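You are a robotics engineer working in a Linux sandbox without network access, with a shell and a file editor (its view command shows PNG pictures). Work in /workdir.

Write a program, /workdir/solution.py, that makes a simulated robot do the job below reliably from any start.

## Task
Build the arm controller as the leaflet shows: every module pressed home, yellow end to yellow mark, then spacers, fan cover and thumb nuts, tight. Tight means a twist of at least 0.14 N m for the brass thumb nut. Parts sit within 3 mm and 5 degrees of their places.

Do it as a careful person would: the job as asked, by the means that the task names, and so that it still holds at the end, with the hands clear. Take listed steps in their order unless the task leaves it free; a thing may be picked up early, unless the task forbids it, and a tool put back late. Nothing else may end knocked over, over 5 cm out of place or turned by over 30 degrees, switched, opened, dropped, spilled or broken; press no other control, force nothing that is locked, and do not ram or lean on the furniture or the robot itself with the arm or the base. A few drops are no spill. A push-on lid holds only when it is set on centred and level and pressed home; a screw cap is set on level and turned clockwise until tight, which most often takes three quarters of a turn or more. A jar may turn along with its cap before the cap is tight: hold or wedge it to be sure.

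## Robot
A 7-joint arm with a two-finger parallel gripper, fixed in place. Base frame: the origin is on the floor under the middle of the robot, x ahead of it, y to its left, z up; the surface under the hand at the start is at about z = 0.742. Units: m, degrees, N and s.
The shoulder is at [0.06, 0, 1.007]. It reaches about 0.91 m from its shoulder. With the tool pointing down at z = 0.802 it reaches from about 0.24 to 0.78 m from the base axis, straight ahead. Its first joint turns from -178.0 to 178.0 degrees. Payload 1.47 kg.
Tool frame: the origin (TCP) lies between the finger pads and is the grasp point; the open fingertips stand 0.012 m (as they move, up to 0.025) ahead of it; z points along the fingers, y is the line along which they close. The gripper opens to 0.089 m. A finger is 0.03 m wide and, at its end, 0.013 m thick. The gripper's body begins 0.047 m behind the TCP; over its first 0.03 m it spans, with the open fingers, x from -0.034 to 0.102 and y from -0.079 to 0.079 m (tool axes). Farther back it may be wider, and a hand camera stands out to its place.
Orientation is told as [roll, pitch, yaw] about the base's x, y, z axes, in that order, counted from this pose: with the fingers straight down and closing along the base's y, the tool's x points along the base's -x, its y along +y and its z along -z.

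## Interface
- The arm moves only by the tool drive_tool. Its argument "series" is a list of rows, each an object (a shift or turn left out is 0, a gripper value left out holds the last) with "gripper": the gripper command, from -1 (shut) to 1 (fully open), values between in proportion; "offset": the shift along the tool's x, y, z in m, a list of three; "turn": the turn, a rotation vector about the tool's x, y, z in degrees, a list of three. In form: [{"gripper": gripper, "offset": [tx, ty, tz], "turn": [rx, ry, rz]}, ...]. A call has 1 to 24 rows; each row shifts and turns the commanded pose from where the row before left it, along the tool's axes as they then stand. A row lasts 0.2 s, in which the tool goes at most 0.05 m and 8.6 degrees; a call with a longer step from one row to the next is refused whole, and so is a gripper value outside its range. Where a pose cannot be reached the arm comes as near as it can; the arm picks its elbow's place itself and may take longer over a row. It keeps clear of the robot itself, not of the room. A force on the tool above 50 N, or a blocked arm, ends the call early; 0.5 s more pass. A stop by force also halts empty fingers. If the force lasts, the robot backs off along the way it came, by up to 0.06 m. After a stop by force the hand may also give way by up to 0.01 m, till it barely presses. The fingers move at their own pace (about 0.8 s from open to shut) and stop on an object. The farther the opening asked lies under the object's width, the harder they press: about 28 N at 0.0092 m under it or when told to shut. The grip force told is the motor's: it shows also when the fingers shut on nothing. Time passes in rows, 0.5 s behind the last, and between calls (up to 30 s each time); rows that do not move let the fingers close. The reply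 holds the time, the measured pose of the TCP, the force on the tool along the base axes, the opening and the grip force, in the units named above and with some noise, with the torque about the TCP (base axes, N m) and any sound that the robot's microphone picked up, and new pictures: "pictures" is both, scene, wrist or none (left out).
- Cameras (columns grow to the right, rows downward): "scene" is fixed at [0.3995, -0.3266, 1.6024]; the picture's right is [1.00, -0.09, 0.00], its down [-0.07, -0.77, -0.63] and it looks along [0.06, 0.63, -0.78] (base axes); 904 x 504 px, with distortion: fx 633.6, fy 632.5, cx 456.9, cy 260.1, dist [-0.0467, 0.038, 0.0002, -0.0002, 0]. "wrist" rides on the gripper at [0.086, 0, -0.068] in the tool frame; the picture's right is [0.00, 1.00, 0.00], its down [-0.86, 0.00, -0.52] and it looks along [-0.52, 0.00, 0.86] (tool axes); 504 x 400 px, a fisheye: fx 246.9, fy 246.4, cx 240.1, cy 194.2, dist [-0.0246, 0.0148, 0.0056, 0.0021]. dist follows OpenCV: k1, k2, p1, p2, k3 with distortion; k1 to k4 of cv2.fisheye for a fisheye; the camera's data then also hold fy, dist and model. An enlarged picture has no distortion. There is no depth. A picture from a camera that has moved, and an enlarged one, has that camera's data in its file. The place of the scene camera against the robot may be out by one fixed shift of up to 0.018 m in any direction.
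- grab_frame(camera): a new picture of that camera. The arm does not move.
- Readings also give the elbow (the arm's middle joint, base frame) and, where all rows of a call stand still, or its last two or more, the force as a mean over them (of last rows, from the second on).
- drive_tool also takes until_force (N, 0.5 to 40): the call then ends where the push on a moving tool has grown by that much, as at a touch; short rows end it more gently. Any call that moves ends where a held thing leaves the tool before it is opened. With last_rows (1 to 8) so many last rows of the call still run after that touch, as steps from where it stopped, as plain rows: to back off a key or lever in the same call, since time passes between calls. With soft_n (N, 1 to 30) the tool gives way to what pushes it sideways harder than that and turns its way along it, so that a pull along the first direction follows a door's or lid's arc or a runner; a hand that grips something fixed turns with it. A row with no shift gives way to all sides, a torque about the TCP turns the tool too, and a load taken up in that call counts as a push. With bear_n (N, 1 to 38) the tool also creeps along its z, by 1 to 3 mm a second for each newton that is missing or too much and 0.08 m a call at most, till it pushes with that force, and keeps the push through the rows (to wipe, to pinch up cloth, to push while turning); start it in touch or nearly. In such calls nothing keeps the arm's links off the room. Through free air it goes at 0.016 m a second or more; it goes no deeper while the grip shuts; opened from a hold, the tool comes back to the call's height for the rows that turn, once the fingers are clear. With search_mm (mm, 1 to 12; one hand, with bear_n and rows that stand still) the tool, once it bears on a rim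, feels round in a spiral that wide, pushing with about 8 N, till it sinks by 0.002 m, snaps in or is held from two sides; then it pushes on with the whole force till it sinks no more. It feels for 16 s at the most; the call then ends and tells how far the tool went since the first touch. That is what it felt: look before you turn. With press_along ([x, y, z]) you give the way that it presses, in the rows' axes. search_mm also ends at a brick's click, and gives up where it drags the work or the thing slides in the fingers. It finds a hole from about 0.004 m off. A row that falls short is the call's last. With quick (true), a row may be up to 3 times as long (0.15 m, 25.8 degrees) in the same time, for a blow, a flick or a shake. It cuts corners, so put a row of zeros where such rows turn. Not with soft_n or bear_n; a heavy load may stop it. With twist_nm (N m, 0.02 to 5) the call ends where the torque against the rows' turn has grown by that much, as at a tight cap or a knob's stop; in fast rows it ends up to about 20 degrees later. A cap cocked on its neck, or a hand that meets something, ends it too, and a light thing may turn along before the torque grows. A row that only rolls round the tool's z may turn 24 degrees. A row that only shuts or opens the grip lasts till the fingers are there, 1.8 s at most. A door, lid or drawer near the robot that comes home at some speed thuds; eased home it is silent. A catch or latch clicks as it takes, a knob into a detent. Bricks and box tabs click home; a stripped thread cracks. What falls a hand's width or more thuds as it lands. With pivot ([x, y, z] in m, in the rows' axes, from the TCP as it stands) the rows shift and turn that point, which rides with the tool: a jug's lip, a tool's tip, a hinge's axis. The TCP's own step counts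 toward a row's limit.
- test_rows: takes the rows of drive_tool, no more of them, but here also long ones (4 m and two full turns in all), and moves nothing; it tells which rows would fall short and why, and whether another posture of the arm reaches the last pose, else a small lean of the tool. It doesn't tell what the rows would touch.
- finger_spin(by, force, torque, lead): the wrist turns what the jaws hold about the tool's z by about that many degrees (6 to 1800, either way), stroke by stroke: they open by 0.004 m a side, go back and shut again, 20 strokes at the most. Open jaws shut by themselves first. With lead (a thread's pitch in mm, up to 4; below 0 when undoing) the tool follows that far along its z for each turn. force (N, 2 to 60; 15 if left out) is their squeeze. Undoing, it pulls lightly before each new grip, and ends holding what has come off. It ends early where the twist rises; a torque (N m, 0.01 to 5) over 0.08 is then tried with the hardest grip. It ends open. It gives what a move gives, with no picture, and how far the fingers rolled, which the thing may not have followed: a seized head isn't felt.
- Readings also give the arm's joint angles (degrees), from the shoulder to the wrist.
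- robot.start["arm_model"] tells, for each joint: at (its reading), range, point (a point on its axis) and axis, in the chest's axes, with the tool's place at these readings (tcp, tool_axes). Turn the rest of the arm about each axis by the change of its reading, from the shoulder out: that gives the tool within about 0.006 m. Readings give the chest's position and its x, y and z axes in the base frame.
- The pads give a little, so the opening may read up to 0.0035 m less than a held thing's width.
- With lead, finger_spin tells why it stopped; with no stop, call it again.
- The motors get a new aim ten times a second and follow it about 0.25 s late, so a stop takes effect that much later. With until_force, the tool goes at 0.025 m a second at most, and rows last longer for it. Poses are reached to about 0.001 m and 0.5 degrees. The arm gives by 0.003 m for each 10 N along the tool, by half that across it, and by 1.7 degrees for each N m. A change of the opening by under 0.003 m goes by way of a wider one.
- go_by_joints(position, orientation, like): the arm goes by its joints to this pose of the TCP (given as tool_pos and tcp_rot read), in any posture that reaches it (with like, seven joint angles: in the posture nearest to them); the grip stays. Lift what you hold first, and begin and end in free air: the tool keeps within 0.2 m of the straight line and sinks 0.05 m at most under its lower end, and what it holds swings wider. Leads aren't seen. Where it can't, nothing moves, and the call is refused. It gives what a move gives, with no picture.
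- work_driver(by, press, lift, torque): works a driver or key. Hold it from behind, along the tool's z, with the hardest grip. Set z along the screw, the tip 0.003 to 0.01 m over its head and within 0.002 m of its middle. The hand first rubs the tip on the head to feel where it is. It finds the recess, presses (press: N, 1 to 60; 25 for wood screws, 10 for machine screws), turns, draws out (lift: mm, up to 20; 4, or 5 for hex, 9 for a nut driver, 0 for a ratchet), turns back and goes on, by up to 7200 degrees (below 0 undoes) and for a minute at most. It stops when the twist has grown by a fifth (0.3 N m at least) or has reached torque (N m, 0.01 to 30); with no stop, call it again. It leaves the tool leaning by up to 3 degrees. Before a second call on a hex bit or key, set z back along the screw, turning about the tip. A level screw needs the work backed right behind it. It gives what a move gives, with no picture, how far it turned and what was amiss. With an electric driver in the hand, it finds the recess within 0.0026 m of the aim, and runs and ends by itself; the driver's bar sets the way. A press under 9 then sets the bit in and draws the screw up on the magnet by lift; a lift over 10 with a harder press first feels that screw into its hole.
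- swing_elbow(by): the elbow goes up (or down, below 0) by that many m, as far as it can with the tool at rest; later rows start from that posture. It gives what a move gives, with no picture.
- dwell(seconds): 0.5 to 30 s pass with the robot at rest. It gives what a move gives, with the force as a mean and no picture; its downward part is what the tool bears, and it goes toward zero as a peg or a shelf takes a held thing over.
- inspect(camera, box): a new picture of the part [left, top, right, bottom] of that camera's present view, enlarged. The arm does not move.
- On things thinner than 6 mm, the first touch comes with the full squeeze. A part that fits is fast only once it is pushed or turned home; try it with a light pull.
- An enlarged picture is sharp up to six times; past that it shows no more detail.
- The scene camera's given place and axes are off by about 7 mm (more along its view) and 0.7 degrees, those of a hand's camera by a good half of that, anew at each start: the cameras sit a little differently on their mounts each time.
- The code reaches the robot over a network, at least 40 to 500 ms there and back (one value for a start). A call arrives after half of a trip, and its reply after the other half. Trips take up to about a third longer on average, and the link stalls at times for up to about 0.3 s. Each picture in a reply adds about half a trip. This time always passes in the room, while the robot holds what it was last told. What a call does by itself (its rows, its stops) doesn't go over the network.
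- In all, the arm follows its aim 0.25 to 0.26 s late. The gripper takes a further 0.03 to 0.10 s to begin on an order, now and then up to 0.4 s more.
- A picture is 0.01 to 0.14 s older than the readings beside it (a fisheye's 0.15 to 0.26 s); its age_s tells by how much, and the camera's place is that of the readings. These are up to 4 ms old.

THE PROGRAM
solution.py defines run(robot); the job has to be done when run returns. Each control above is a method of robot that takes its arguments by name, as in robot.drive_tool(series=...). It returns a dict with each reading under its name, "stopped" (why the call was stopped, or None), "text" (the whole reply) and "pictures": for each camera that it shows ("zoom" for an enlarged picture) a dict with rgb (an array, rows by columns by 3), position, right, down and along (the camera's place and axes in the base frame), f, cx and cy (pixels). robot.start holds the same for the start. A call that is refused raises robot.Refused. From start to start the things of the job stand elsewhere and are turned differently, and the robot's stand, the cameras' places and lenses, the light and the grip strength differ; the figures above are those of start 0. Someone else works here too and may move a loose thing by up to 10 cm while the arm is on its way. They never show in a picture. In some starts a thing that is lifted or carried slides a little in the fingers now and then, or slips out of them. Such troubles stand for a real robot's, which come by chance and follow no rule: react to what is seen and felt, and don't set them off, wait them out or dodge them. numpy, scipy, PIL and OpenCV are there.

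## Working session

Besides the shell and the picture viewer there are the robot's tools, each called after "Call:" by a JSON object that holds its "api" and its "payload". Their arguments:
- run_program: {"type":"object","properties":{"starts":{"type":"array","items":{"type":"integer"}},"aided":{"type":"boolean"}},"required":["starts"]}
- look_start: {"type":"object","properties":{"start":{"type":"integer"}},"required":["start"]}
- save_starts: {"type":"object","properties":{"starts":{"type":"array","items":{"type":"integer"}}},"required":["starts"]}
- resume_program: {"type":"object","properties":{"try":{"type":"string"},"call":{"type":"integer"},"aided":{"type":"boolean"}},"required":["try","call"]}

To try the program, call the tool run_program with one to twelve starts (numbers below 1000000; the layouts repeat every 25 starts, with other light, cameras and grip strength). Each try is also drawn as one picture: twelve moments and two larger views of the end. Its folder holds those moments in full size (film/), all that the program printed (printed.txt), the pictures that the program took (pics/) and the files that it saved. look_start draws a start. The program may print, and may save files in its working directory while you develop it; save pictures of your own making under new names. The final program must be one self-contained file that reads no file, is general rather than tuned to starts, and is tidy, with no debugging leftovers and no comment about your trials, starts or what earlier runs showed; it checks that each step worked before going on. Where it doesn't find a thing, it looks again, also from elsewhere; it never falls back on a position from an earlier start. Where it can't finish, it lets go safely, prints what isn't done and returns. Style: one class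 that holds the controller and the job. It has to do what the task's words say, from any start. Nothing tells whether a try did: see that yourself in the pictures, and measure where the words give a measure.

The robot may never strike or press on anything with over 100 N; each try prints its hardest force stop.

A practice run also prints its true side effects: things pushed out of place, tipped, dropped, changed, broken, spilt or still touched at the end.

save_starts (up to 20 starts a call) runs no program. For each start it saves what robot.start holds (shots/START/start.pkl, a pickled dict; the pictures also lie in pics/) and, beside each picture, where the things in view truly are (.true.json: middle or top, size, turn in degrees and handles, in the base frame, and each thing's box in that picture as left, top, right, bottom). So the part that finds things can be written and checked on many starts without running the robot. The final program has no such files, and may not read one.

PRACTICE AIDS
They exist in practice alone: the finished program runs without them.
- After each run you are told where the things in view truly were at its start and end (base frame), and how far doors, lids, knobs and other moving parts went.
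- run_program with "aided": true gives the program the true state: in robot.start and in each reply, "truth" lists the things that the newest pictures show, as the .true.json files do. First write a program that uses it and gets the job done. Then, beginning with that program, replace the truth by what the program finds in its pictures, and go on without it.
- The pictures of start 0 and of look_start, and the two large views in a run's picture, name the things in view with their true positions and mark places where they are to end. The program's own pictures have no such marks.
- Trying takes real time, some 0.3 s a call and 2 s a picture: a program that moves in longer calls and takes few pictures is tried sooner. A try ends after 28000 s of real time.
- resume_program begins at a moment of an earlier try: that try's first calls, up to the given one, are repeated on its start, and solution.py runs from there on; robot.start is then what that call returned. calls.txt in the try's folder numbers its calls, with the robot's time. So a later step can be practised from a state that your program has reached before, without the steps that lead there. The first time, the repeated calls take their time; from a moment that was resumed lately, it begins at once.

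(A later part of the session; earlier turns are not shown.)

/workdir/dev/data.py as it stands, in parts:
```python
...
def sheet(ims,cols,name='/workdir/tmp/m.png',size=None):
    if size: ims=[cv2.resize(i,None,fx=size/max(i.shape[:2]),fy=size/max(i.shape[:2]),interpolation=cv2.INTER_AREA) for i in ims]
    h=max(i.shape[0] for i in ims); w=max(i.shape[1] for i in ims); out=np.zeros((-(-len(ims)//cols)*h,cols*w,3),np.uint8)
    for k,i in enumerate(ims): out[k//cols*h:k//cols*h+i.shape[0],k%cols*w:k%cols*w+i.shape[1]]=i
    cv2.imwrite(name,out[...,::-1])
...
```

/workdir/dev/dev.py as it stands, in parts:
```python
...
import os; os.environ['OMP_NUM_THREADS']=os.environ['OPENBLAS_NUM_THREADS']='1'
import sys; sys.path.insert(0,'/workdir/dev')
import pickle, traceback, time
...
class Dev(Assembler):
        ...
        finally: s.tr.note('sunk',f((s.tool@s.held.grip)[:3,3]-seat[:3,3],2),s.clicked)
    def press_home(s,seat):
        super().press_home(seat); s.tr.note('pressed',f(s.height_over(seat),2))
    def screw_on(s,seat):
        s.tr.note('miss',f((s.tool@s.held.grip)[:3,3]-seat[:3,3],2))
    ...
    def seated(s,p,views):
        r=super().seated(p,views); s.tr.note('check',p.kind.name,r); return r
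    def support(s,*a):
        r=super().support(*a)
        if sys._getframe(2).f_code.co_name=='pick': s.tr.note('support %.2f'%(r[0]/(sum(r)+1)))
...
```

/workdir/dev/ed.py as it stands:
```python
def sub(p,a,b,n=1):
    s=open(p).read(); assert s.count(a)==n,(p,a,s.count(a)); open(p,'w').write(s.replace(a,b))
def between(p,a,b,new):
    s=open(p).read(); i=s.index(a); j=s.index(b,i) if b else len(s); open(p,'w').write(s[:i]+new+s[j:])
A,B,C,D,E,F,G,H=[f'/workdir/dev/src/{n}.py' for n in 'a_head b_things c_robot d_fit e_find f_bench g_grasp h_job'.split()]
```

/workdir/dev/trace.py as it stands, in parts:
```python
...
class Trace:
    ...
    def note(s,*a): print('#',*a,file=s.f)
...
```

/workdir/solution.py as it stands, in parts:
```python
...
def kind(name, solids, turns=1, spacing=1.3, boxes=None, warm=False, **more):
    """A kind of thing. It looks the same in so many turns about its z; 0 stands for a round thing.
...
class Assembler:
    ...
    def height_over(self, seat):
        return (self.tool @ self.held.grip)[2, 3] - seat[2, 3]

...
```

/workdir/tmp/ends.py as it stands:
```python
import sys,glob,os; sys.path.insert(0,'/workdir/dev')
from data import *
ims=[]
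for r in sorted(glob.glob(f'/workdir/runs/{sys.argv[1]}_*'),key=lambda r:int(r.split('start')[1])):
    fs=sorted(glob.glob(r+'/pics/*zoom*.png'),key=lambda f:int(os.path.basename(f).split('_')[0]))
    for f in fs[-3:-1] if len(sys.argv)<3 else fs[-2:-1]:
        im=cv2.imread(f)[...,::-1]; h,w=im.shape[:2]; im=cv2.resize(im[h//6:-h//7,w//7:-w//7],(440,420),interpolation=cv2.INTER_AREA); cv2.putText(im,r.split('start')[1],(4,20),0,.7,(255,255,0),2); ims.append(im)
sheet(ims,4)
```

View /workdir/tmp/m.png

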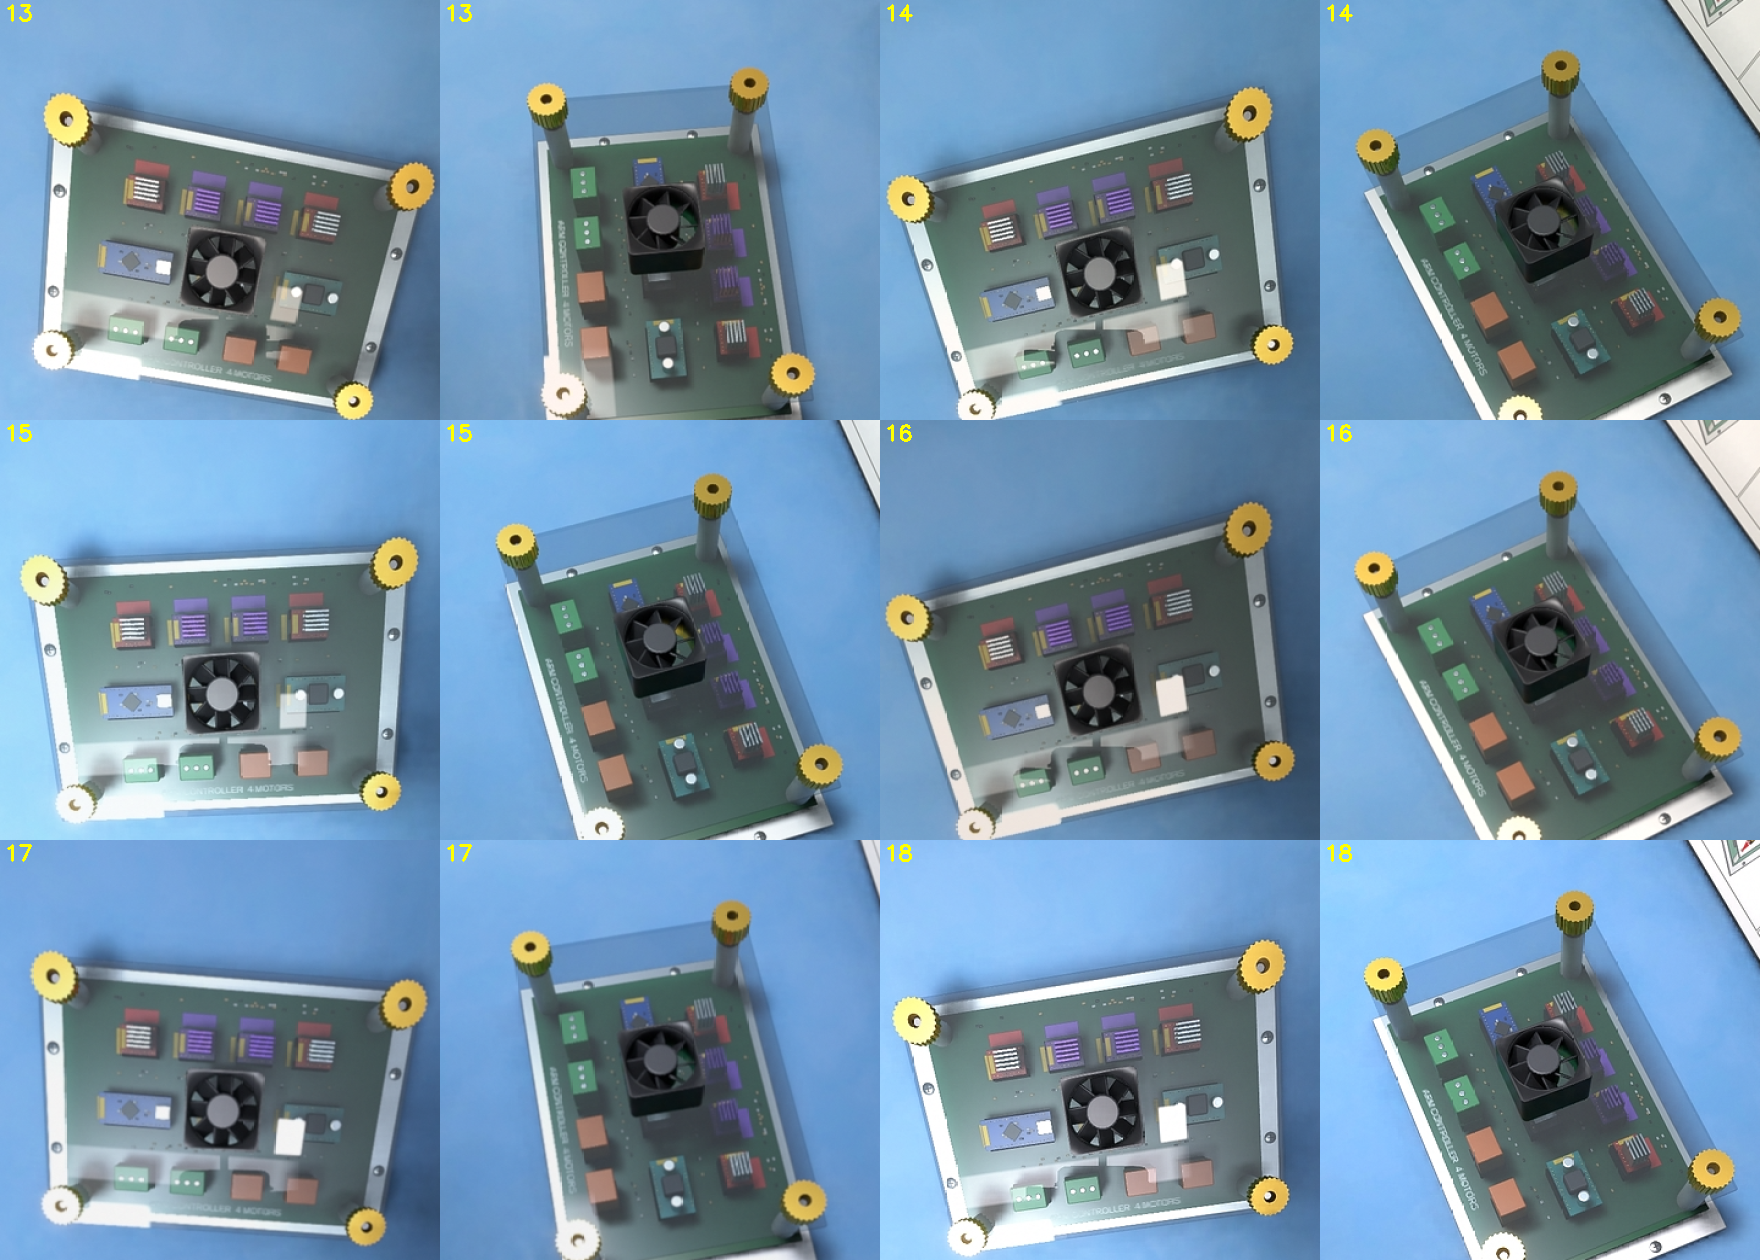

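Call:
{"api": "run_program", "payload": {"starts": [19,20,21,22,23,24], "aided": false}}

```text
start 19: the program ran to its end; ended at 2894 s after 1313 calls; force stops 0; side effects: none; picture: runs/023_start19/film.png
truly, at the start (base frame, m): white cover spacer middle [0.393, 0.626, 0.758], turned 50.0 degrees; white cover spacer middle [0.367, 0.545, 0.758], turned 147.0 degrees; white cover spacer middle [0.294, 0.531, 0.758], turned 34.0 degrees; white cover spacer middle [0.381, 0.419, 0.758], turned -139.0 degrees; clear fan cover middle [0.237, 0.381, 0.753], turned 45.0 degrees; red driver module middle [0.276, 0.218, 0.753], turned 171.0 degrees; purple driver module middle [0.534, 0.293, 0.753], turned -30.0 degrees; purple driver module middle [0.434, 0.371, 0.753], turned -21.0 degrees; red driver module middle [0.57, 0.274, 0.753], turned -135.0 degrees; blue processor stick middle [0.588, 0.106, 0.749], turned -100.0 degrees; black radio module middle [0.673, 0.162, 0.749], turned 111.0 degrees; teal power module middle [0.644, 0.088, 0.752], turned 70.0 degrees; orange relay middle [0.579, 0.011, 0.753], turned -162.0 degrees; orange relay middle [0.542, 0.047, 0.753], turned -153.0 degrees; green terminal plug middle [0.624, 0.179, 0.752], turned 107.0 degrees; green terminal plug middle [0.416, 0.05, 0.752], turned -35.0 degrees
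truly, at the end (base frame, m): white cover spacer middle [0.306, 0.274, 0.769], turned -139.0 degrees; white cover spacer middle [0.512, 0.232, 0.769], turned -89.0 degrees; white cover spacer middle [0.43, 0.15, 0.769], turned 35.0 degrees; white cover spacer middle [0.387, 0.357, 0.769], turned -64.0 degrees; clear fan cover middle [0.41, 0.254, 0.796], turned 135.0 degrees; red driver module middle [0.398, 0.315, 0.767], turned -45.0 degrees; purple driver module middle [0.446, 0.266, 0.767], turned -45.0 degrees; purple driver module middle [0.422, 0.291, 0.766], turned -45.0 degrees; red driver module middle [0.47, 0.242, 0.766], turned -45.0 degrees; blue processor stick middle [0.37, 0.288, 0.763], turned -45.0 degrees; black radio module middle [0.409, 0.249, 0.763], turned -45.0 degrees; teal power module middle [0.445, 0.212, 0.765], turned -45.0 degrees; orange relay middle [0.415, 0.186, 0.766], turned -45.0 degrees; orange relay middle [0.391, 0.21, 0.766], turned 135.0 degrees; green terminal plug middle [0.366, 0.235, 0.765], turned 135.0 degrees; green terminal plug middle [0.341, 0.26, 0.765], turned -45.0 degrees
Trying again: the purple driver did not come up in the fingers as it should.
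Trying again: a move ended early: stopped in row 15: the held thing left the tool; the commanded pose is now the measured one.
Trying again: the orange relay has slipped.
Trying again: a move ended early: stopped in row 2: the held thing left the tool; the commanded pose is now the measured one.
Trying again: a move ended early: stopped in row 3: the held thing left the tool; the commanded pose is now the measured one.
The controller is built.

start 20: the program ran to its end; ended at 2847 s after 1118 calls; force stops 0; side effects: none; picture: runs/023_start20/film.png
truly, at the start (base frame, m): white cover spacer middle [0.167, 0.319, 0.758], turned 134.0 degrees; white cover spacer middle [0.263, 0.462, 0.758], turned -107.0 degrees; white cover spacer middle [0.306, 0.55, 0.758], turned -65.0 degrees; white cover spacer middle [0.361, 0.694, 0.758], turned -163.0 degrees; clear fan cover middle [0.108, 0.453, 0.753], turned 140.0 degrees; red driver module middle [0.448, 0.411, 0.753], turned -6.0 degrees; purple driver module middle [0.54, 0.216, 0.753], turned 46.0 degrees; purple driver module middle [0.488, 0.239, 0.753], turned 54.0 degrees; red driver module middle [0.385, 0.068, 0.753], turned 139.0 degrees; blue processor stick middle [0.302, 0.2, 0.749], turned 150.0 degrees; black radio module middle [0.542, 0.284, 0.749], turned 167.0 degrees; teal power module middle [0.363, 0.451, 0.752], turned -53.0 degrees; orange relay middle [0.498, 0.148, 0.753], turned -52.0 degrees; orange relay middle [0.431, 0.036, 0.753], turned -134.0 degrees; green terminal plug middle [0.47, 0.288, 0.752], turned -145.0 degrees; green terminal plug middle [0.471, 0.184, 0.752], turned 80.0 degrees
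truly, at the end (base frame, m): white cover spacer middle [0.441, 0.302, 0.769], turned 147.0 degrees; white cover spacer middle [0.316, 0.427, 0.769], turned -33.0 degrees; white cover spacer middle [0.359, 0.221, 0.769], turned -10.0 degrees; white cover spacer middle [0.234, 0.345, 0.769], turned -6.0 degrees; clear fan cover middle [0.338, 0.323, 0.796], turned 135.0 degrees; red driver module middle [0.327, 0.386, 0.767], turned -45.0 degrees; purple driver module middle [0.375, 0.338, 0.767], turned -45.0 degrees; purple driver module middle [0.351, 0.362, 0.767], turned -45.0 degrees; red driver module middle [0.399, 0.314, 0.767], turned -45.0 degrees; blue processor stick middle [0.299, 0.358, 0.763], turned -45.0 degrees; black radio module middle [0.338, 0.32, 0.763], turned -45.0 degrees; teal power module middle [0.375, 0.283, 0.765], turned -44.0 degrees; orange relay middle [0.32, 0.281, 0.766], turned -45.0 degrees; orange relay middle [0.344, 0.257, 0.766], turned -45.0 degrees; green terminal plug middle [0.271, 0.33, 0.765], turned 135.0 degrees; green terminal plug middle [0.295, 0.306, 0.765], turned 135.0 degrees
Trying again: the purple driver has slipped.
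Trying again: the red driver is not seen on its seat.
Trying again: the orange relay is not where it was.
The controller is built.

start 21: the program ran to its end; ended at 2124 s after 920 calls; force stops 1, the hardest at 50 N; side effects: none; picture: runs/023_start21/film.png
truly, at the start (base frame, m): white cover spacer middle [0.422, 0.601, 0.758], turned -169.0 degrees; white cover spacer middle [0.321, 0.674, 0.758], turned 66.0 degrees; white cover spacer middle [0.468, 0.524, 0.758], turned -164.0 degrees; white cover spacer middle [0.391, 0.29, 0.758], turned -59.0 degrees; clear fan cover middle [0.228, 0.531, 0.753], turned 41.0 degrees; red driver module middle [0.601, 0.23, 0.753], turned 175.0 degrees; purple driver module middle [0.703, 0.333, 0.753], turned -69.0 degrees; purple driver module middle [0.365, 0.266, 0.753], turned 38.0 degrees; red driver module middle [0.588, 0.279, 0.753], turned -42.0 degrees; blue processor stick middle [0.591, 0.399, 0.749], turned -79.0 degrees; black radio module middle [0.41, 0.238, 0.749], turned -25.0 degrees; teal power module middle [0.666, 0.25, 0.752], turned 180.0 degrees; orange relay middle [0.547, 0.135, 0.753], turned 157.0 degrees; orange relay middle [0.74, 0.386, 0.753], turned -157.0 degrees; green terminal plug middle [0.567, 0.34, 0.752], turned -98.0 degrees; green terminal plug middle [0.491, 0.212, 0.752], turned 27.0 degrees
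truly, at the end (base frame, m): white cover spacer middle [0.43, 0.291, 0.769], turned 120.0 degrees; white cover spacer middle [0.305, 0.416, 0.769], turned 131.0 degrees; white cover spacer middle [0.512, 0.374, 0.769], turned -130.0 degrees; white cover spacer middle [0.388, 0.498, 0.769], turned -44.0 degrees; clear fan cover middle [0.408, 0.395, 0.796], turned -45.0 degrees; red driver module middle [0.47, 0.384, 0.767], turned -45.0 degrees; purple driver module middle [0.446, 0.408, 0.767], turned -45.0 degrees; purple driver module middle [0.422, 0.432, 0.767], turned -45.0 degrees; red driver module middle [0.398, 0.456, 0.767], turned -45.0 degrees; blue processor stick middle [0.37, 0.429, 0.763], turned -45.0 degrees; black radio module middle [0.409, 0.391, 0.763], turned -45.0 degrees; teal power module middle [0.445, 0.354, 0.765], turned -45.0 degrees; orange relay middle [0.391, 0.352, 0.766], turned 135.0 degrees; orange relay middle [0.415, 0.328, 0.766], turned 135.0 degrees; green terminal plug middle [0.341, 0.401, 0.765], turned -45.0 degrees; green terminal plug middle [0.365, 0.377, 0.766], turned 135.0 degrees
Trying again: a move ended early: stopped in row 13: the held thing left the tool; the commanded pose is now the measured one.
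The controller is built.

start 22: the program ran to its end; ended at 2159 s after 941 calls; force stops 0; side effects: none; picture: runs/023_start22/film.png
truly, at the start (base frame, m): white cover spacer middle [0.654, 0.289, 0.758], turned 160.0 degrees; white cover spacer middle [0.542, 0.143, 0.758], turned 40.0 degrees; white cover spacer middle [0.305, -0.067, 0.758], turned 85.0 degrees; white cover spacer middle [0.264, 0.055, 0.758], turned -68.0 degrees; clear fan cover middle [0.441, 0.24, 0.753], turned 87.0 degrees; red driver module middle [0.278, -0.135, 0.753], turned -68.0 degrees; purple driver module middle [0.383, -0.294, 0.753], turned 99.0 degrees; purple driver module middle [0.543, -0.159, 0.753], turned -118.0 degrees; red driver module middle [0.409, -0.146, 0.753], turned -74.0 degrees; blue processor stick middle [0.497, -0.269, 0.749], turned 96.0 degrees; black radio module middle [0.345, -0.2, 0.749], turned 97.0 degrees; teal power module middle [0.28, -0.213, 0.752], turned -54.0 degrees; orange relay middle [0.412, -0.241, 0.753], turned 38.0 degrees; orange relay middle [0.418, -0.197, 0.753], turned -84.0 degrees; green terminal plug middle [0.464, -0.209, 0.752], turned -46.0 degrees; green terminal plug middle [0.495, -0.133, 0.752], turned 143.0 degrees
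truly, at the end (base frame, m): white cover spacer middle [0.36, 0.078, 0.769], turned -147.0 degrees; white cover spacer middle [0.476, -0.098, 0.769], turned 67.0 degrees; white cover spacer middle [0.476, 0.078, 0.769], turned 73.0 degrees; white cover spacer middle [0.36, -0.098, 0.769], turned -49.0 degrees; clear fan cover middle [0.418, -0.01, 0.796], turned 90.0 degrees; red driver module middle [0.454, -0.061, 0.767], turned -90.0 degrees; purple driver module middle [0.454, -0.027, 0.767], turned -90.0 degrees; purple driver module middle [0.454, 0.007, 0.767], turned -90.0 degrees; red driver module middle [0.454, 0.041, 0.767], turned -90.0 degrees; blue processor stick middle [0.415, 0.042, 0.763], turned -90.0 degrees; black radio module middle [0.415, -0.013, 0.763], turned -90.0 degrees; teal power module middle [0.415, -0.065, 0.765], turned -90.0 degrees; orange relay middle [0.375, -0.062, 0.766], turned 90.0 degrees; orange relay middle [0.375, -0.028, 0.766], turned -90.0 degrees; green terminal plug middle [0.375, 0.008, 0.765], turned -90.0 degrees; green terminal plug middle [0.375, 0.042, 0.765], turned 90.0 degrees
The controller is built.

start 23: the program ran to its end; ended at 2281 s after 950 calls; force stops 0; side effects: none; picture: runs/023_start23/film.png
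truly, at the start (base frame, m): white cover spacer middle [0.544, 0.064, 0.758], turned -22.0 degrees; white cover spacer middle [0.567, -0.089, 0.758], turned 45.0 degrees; white cover spacer middle [0.534, 0.144, 0.758], turned 176.0 degrees; white cover spacer middle [0.297, -0.005, 0.758], turned -180.0 degrees; clear fan cover middle [0.386, 0.139, 0.753], turned 32.0 degrees; red driver module middle [0.623, -0.36, 0.753], turned 44.0 degrees; purple driver module middle [0.539, 0.02, 0.753], turned -146.0 degrees; purple driver module middle [0.417, -0.426, 0.753], turned 69.0 degrees; red driver module middle [0.488, -0.384, 0.753], turned -99.0 degrees; blue processor stick middle [0.495, -0.33, 0.749], turned 165.0 degrees; black radio module middle [0.307, -0.306, 0.749], turned 132.0 degrees; teal power module middle [0.368, -0.28, 0.752], turned -80.0 degrees; orange relay middle [0.531, -0.212, 0.753], turned -121.0 degrees; orange relay middle [0.307, -0.423, 0.753], turned 110.0 degrees; green terminal plug middle [0.332, -0.357, 0.752], turned -20.0 degrees; green terminal plug middle [0.399, -0.332, 0.752], turned -125.0 degrees
truly, at the end (base frame, m): white cover spacer middle [0.36, -0.197, 0.769], turned 25.0 degrees; white cover spacer middle [0.477, -0.022, 0.769], turned 94.0 degrees; white cover spacer middle [0.36, -0.021, 0.769], turned -168.0 degrees; white cover spacer middle [0.476, -0.198, 0.769], turned 162.0 degrees; clear fan cover middle [0.418, -0.109, 0.796], turned -90.0 degrees; red driver module middle [0.454, -0.161, 0.767], turned -90.0 degrees; purple driver module middle [0.454, -0.093, 0.767], turned -90.0 degrees; purple driver module middle [0.454, -0.127, 0.767], turned -90.0 degrees; red driver module middle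 [0.454, -0.059, 0.767], turned -90.0 degrees; blue processor stick middle [0.415, -0.058, 0.763], turned -90.0 degrees; black radio module middle [0.415, -0.113, 0.763], turned -90.0 degrees; teal power module middle [0.415, -0.165, 0.765], turned -90.0 degrees; orange relay middle [0.375, -0.128, 0.766], turned -90.0 degrees; orange relay middle [0.375, -0.162, 0.766], turned 90.0 degrees; green terminal plug middle [0.375, -0.092, 0.765], turned 90.0 degrees; green terminal plug middle [0.375, -0.058, 0.765], turned -90.0 degrees
The controller is built.

start 24: the program ran to its end; ended at 1928 s after 819 calls; force stops 0; side effects: none; picture: runs/023_start24/film.png
truly, at the start (base frame, m): white cover spacer middle [0.438, 0.588, 0.758], turned -45.0 degrees; white cover spacer middle [0.414, 0.49, 0.758], turned 123.0 degrees; white cover spacer middle [0.35, 0.289, 0.758], turned 36.0 degrees; white cover spacer middle [0.432, 0.185, 0.758], turned 118.0 degrees; clear fan cover middle [0.282, 0.504, 0.753], turned 48.0 degrees; red driver module middle [0.522, 0.081, 0.753], turned -22.0 degrees; purple driver module middle [0.479, 0.466, 0.753], turned 38.0 degrees; purple driver module middle [0.579, 0.096, 0.753], turned 172.0 degrees; red driver module middle [0.781, 0.231, 0.753], turned 73.0 degrees; blue processor stick middle [0.629, 0.131, 0.749], turned -34.0 degrees; black radio module middle [0.563, 0.174, 0.749], turned -56.0 degrees; teal power module middle [0.671, 0.285, 0.752], turned 146.0 degrees; orange relay middle [0.4, 0.206, 0.753], turned 109.0 degrees; orange relay middle [0.662, 0.193, 0.753], turned -114.0 degrees; green terminal plug middle [0.328, 0.321, 0.752], turned 73.0 degrees; green terminal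 plug middle [0.524, 0.152, 0.752], turned -63.0 degrees
truly, at the end (base frame, m): white cover spacer middle [0.376, 0.346, 0.769], turned 29.0 degrees; white cover spacer middle [0.501, 0.221, 0.769], turned 34.0 degrees; white cover spacer middle [0.459, 0.428, 0.769], turned 72.0 degrees; white cover spacer middle [0.583, 0.302, 0.769], turned 109.0 degrees; clear fan cover middle [0.48, 0.325, 0.796], turned -45.0 degrees; red driver module middle [0.469, 0.386, 0.766], turned -45.0 degrees; purple driver module middle [0.493, 0.362, 0.766], turned -45.0 degrees; purple driver module middle [0.517, 0.338, 0.766], turned -45.0 degrees; red driver module middle [0.541, 0.313, 0.766], turned -45.0 degrees; blue processor stick middle [0.44, 0.359, 0.763], turned -45.0 degrees; black radio module middle [0.479, 0.32, 0.763], turned -45.0 degrees; teal power module middle [0.516, 0.283, 0.765], turned -45.0 degrees; orange relay middle [0.462, 0.281, 0.766], turned 135.0 degrees; orange relay middle [0.486, 0.257, 0.766], turned -45.0 degrees; green terminal plug middle [0.412, 0.33, 0.765], turned 135.0 degrees; green terminal plug middle [0.436, 0.306, 0.765], turned -45.0 degrees
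The controller is built.
```

```bash
cd /workdir; cp solution.py dev/final_023.py; cmp solution.py dev/main.py && echo same; python tmp/ends.py 023; grep -n -i "stop\|force" runs/023_start21/calls.txt | head; awk '{print $4}' runs/023_start21/calls.txt | sort | uniq -c
```

```text
same
    416 drive_tool
    168 dwell
      8 finger_spin
    158 go_by_joints
      2 grab_frame
    168 inspect
```

View /workdir/tmp/m.png

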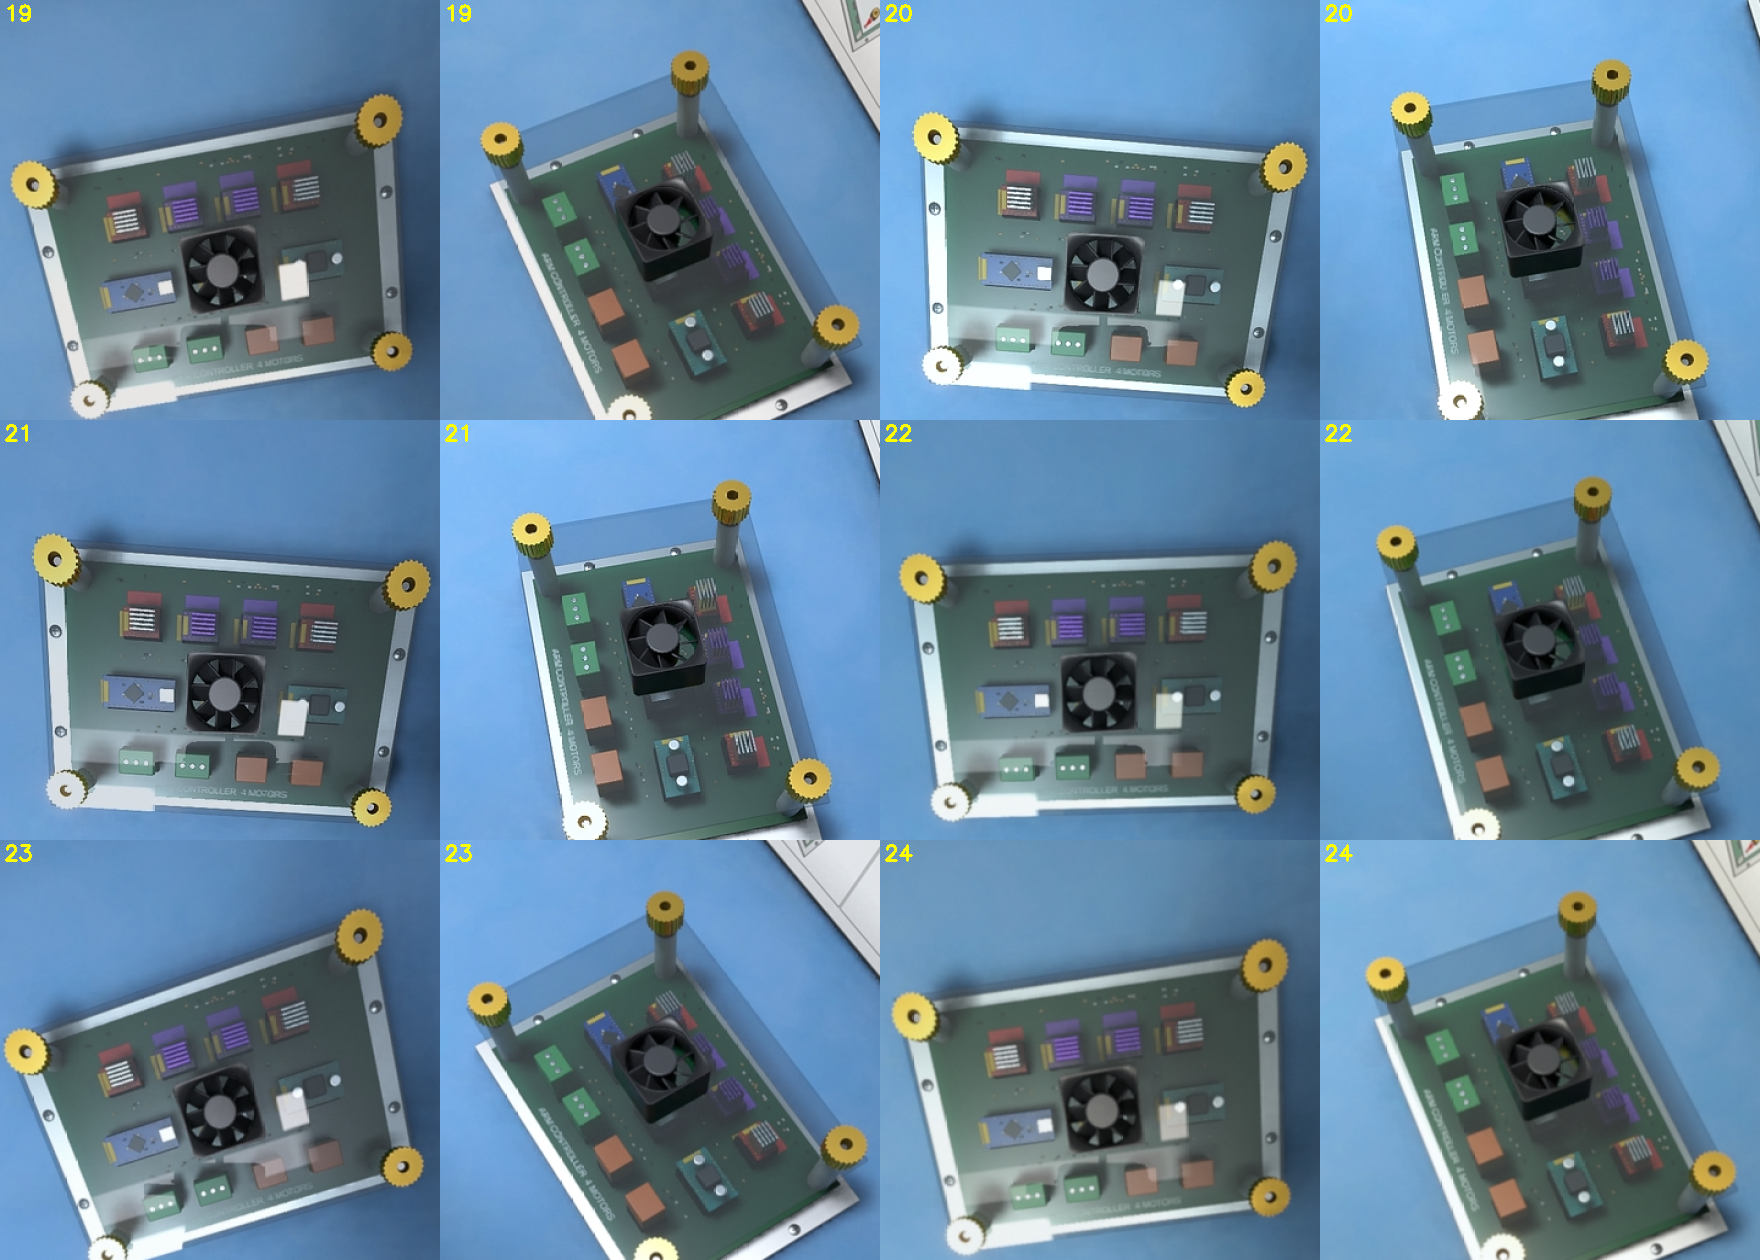

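```bash
cd /workdir; printf "import sys\nsys.path.insert(0,'/workdir/dev')\nfrom dev import run\n" > solution.py; cat > /tmp/e.py <<'E'
from ed import *
V='/workdir/dev/dev.py'
sub(V,"""r=super().seated(p,views); s.tr.note('check',p.kind.name,r); return r""","""r=super().seated(p,views); s.tr.note('check',p.kind.name,r); return r
    def press_home(s,seat):
        n=len(s.tr.log); super().press_home(seat); s.tr.note('pressed',f(s.height_over(seat),2),[f(e['wrist_force'][2],0) for e in s.tr.log[n:] if 'wrist_force' in e])""")
sub(V,"""    def press_home(s,seat):
        super().press_home(seat); s.tr.note('pressed',f(s.height_over(seat),2))
""","")
E
cd dev; PYTHONPATH=. python /tmp/e.py; cat trace.py; cd ..; cat > tmp/p1.py <<'E'
import sys,glob,os; sys.path.insert(0,'/workdir/dev')
from data import *
r=sys.argv[1]; lo,hi=map(int,sys.argv[2:4]); size=int(sys.argv[4]); ims=[]
for f in sorted(glob.glob(f'/workdir/runs/{r}/pics/*.png'),key=lambda f:int(os.path.basename(f).split('_')[0])):
    n=int(os.path.basename(f).split('_')[0])
    if lo<=n<=hi:
        im=cv2.resize(cv2.imread(f)[...,::-1],(size,size),interpolation=cv2.INTER_AREA); cv2.putText(im,str(n),(4,16),0,.5,(255,255,0),1); ims.append(im)
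sheet(ims,1600//size); print(len(ims))
E
ls runs/023_start20/pics | grep png | head -3;  ls runs/023_start20/pics | grep -c png; python tmp/p1.py 023_start20 40 95 200
```

```text
"""Development wrapper: records each call of the program."""
import pickle, time, re, numpy as np
SKIP=('t','tool_pos','tcp_rot','wrist_force','moment','finger_gap','gripper_force','joint angles','elbow','chest position','chest axes',"joints allow a turn about the tool's z of",'stopped')
class Trace:
    def __init__(s,robot):
        s.r=robot; s.start=robot.start; s.Refused=robot.Refused; s.log=[]; s.f=open('trace.txt','w',buffering=1); s.t0=time.time(); s.cpu=time.process_time(); s.tag=''
    def note(s,*a): print('#',*a,file=s.f)
    def __getattr__(s,name):
        def f(**kw):
            cpu=time.process_time()-s.cpu
            try: r=getattr(s.r,name)(**kw)
            except s.Refused as e: s.note('refused',name,e); raise
            e={k:v for k,v in r.items() if k!='pictures'}
            e['pictures']={c:{k:v for k,v in p.items() if k!='rgb'} for c,p in (r.get('pictures') or {}).items()}
            e.update(name=name,kw=kw,tag=s.tag); s.log.append(e)
            o=' '.join(f'{k}={v if k!="series" else len(v)}' for k,v in kw.items() if k not in('position','orientation','like','seconds','camera'))
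            if 'series' in kw and 'gripper' in kw['series'][0]: o+=' g=%.1f'%((kw['series'][0]['gripper']+1)*44.5)
            line=f'{len(s.log)} {name.replace("drive_tool","drive")} {o}'
            if 'tool_pos' in r:
                ex=[l[:90] for l in r['text'].split('\n') if l.split(':')[0] not in SKIP and not l.startswith('stopped') and (not l.startswith('mean force') or max(map(abs,eval(l[11:])))>1.2)]
                line+=f" t{r['t']} {[round(v*1e3,1) for v in r['tool_pos']]} {r['tcp_rot']} gap {r['finger_gap']*1e3:.1f}"
                if np.abs(r['wrist_force']).max()>2: line+=f" F{r['wrist_force']}"
                if abs(r['moment'][2])>.07: line+=f" Mz{r['moment'][2]}"
                if r['stopped']: line+=' STOP '+re.sub(r'; the commanded.*','',r['stopped'])[:100]
                if ex: line+=' '+str(ex)
            if cpu>1: line+=f' cpu{cpu:.1f}'
            print(line,file=s.f); s.cpu=time.process_time()
            return r
        return f
    def save(s,end=True): pickle.dump(s.log,open('log.pkl','wb')); end and s.note('real',round(time.time()-s.t0),'cpu',round(time.process_time()))
000_scene.png
000_wrist.png
001_scene.png
226
12
```

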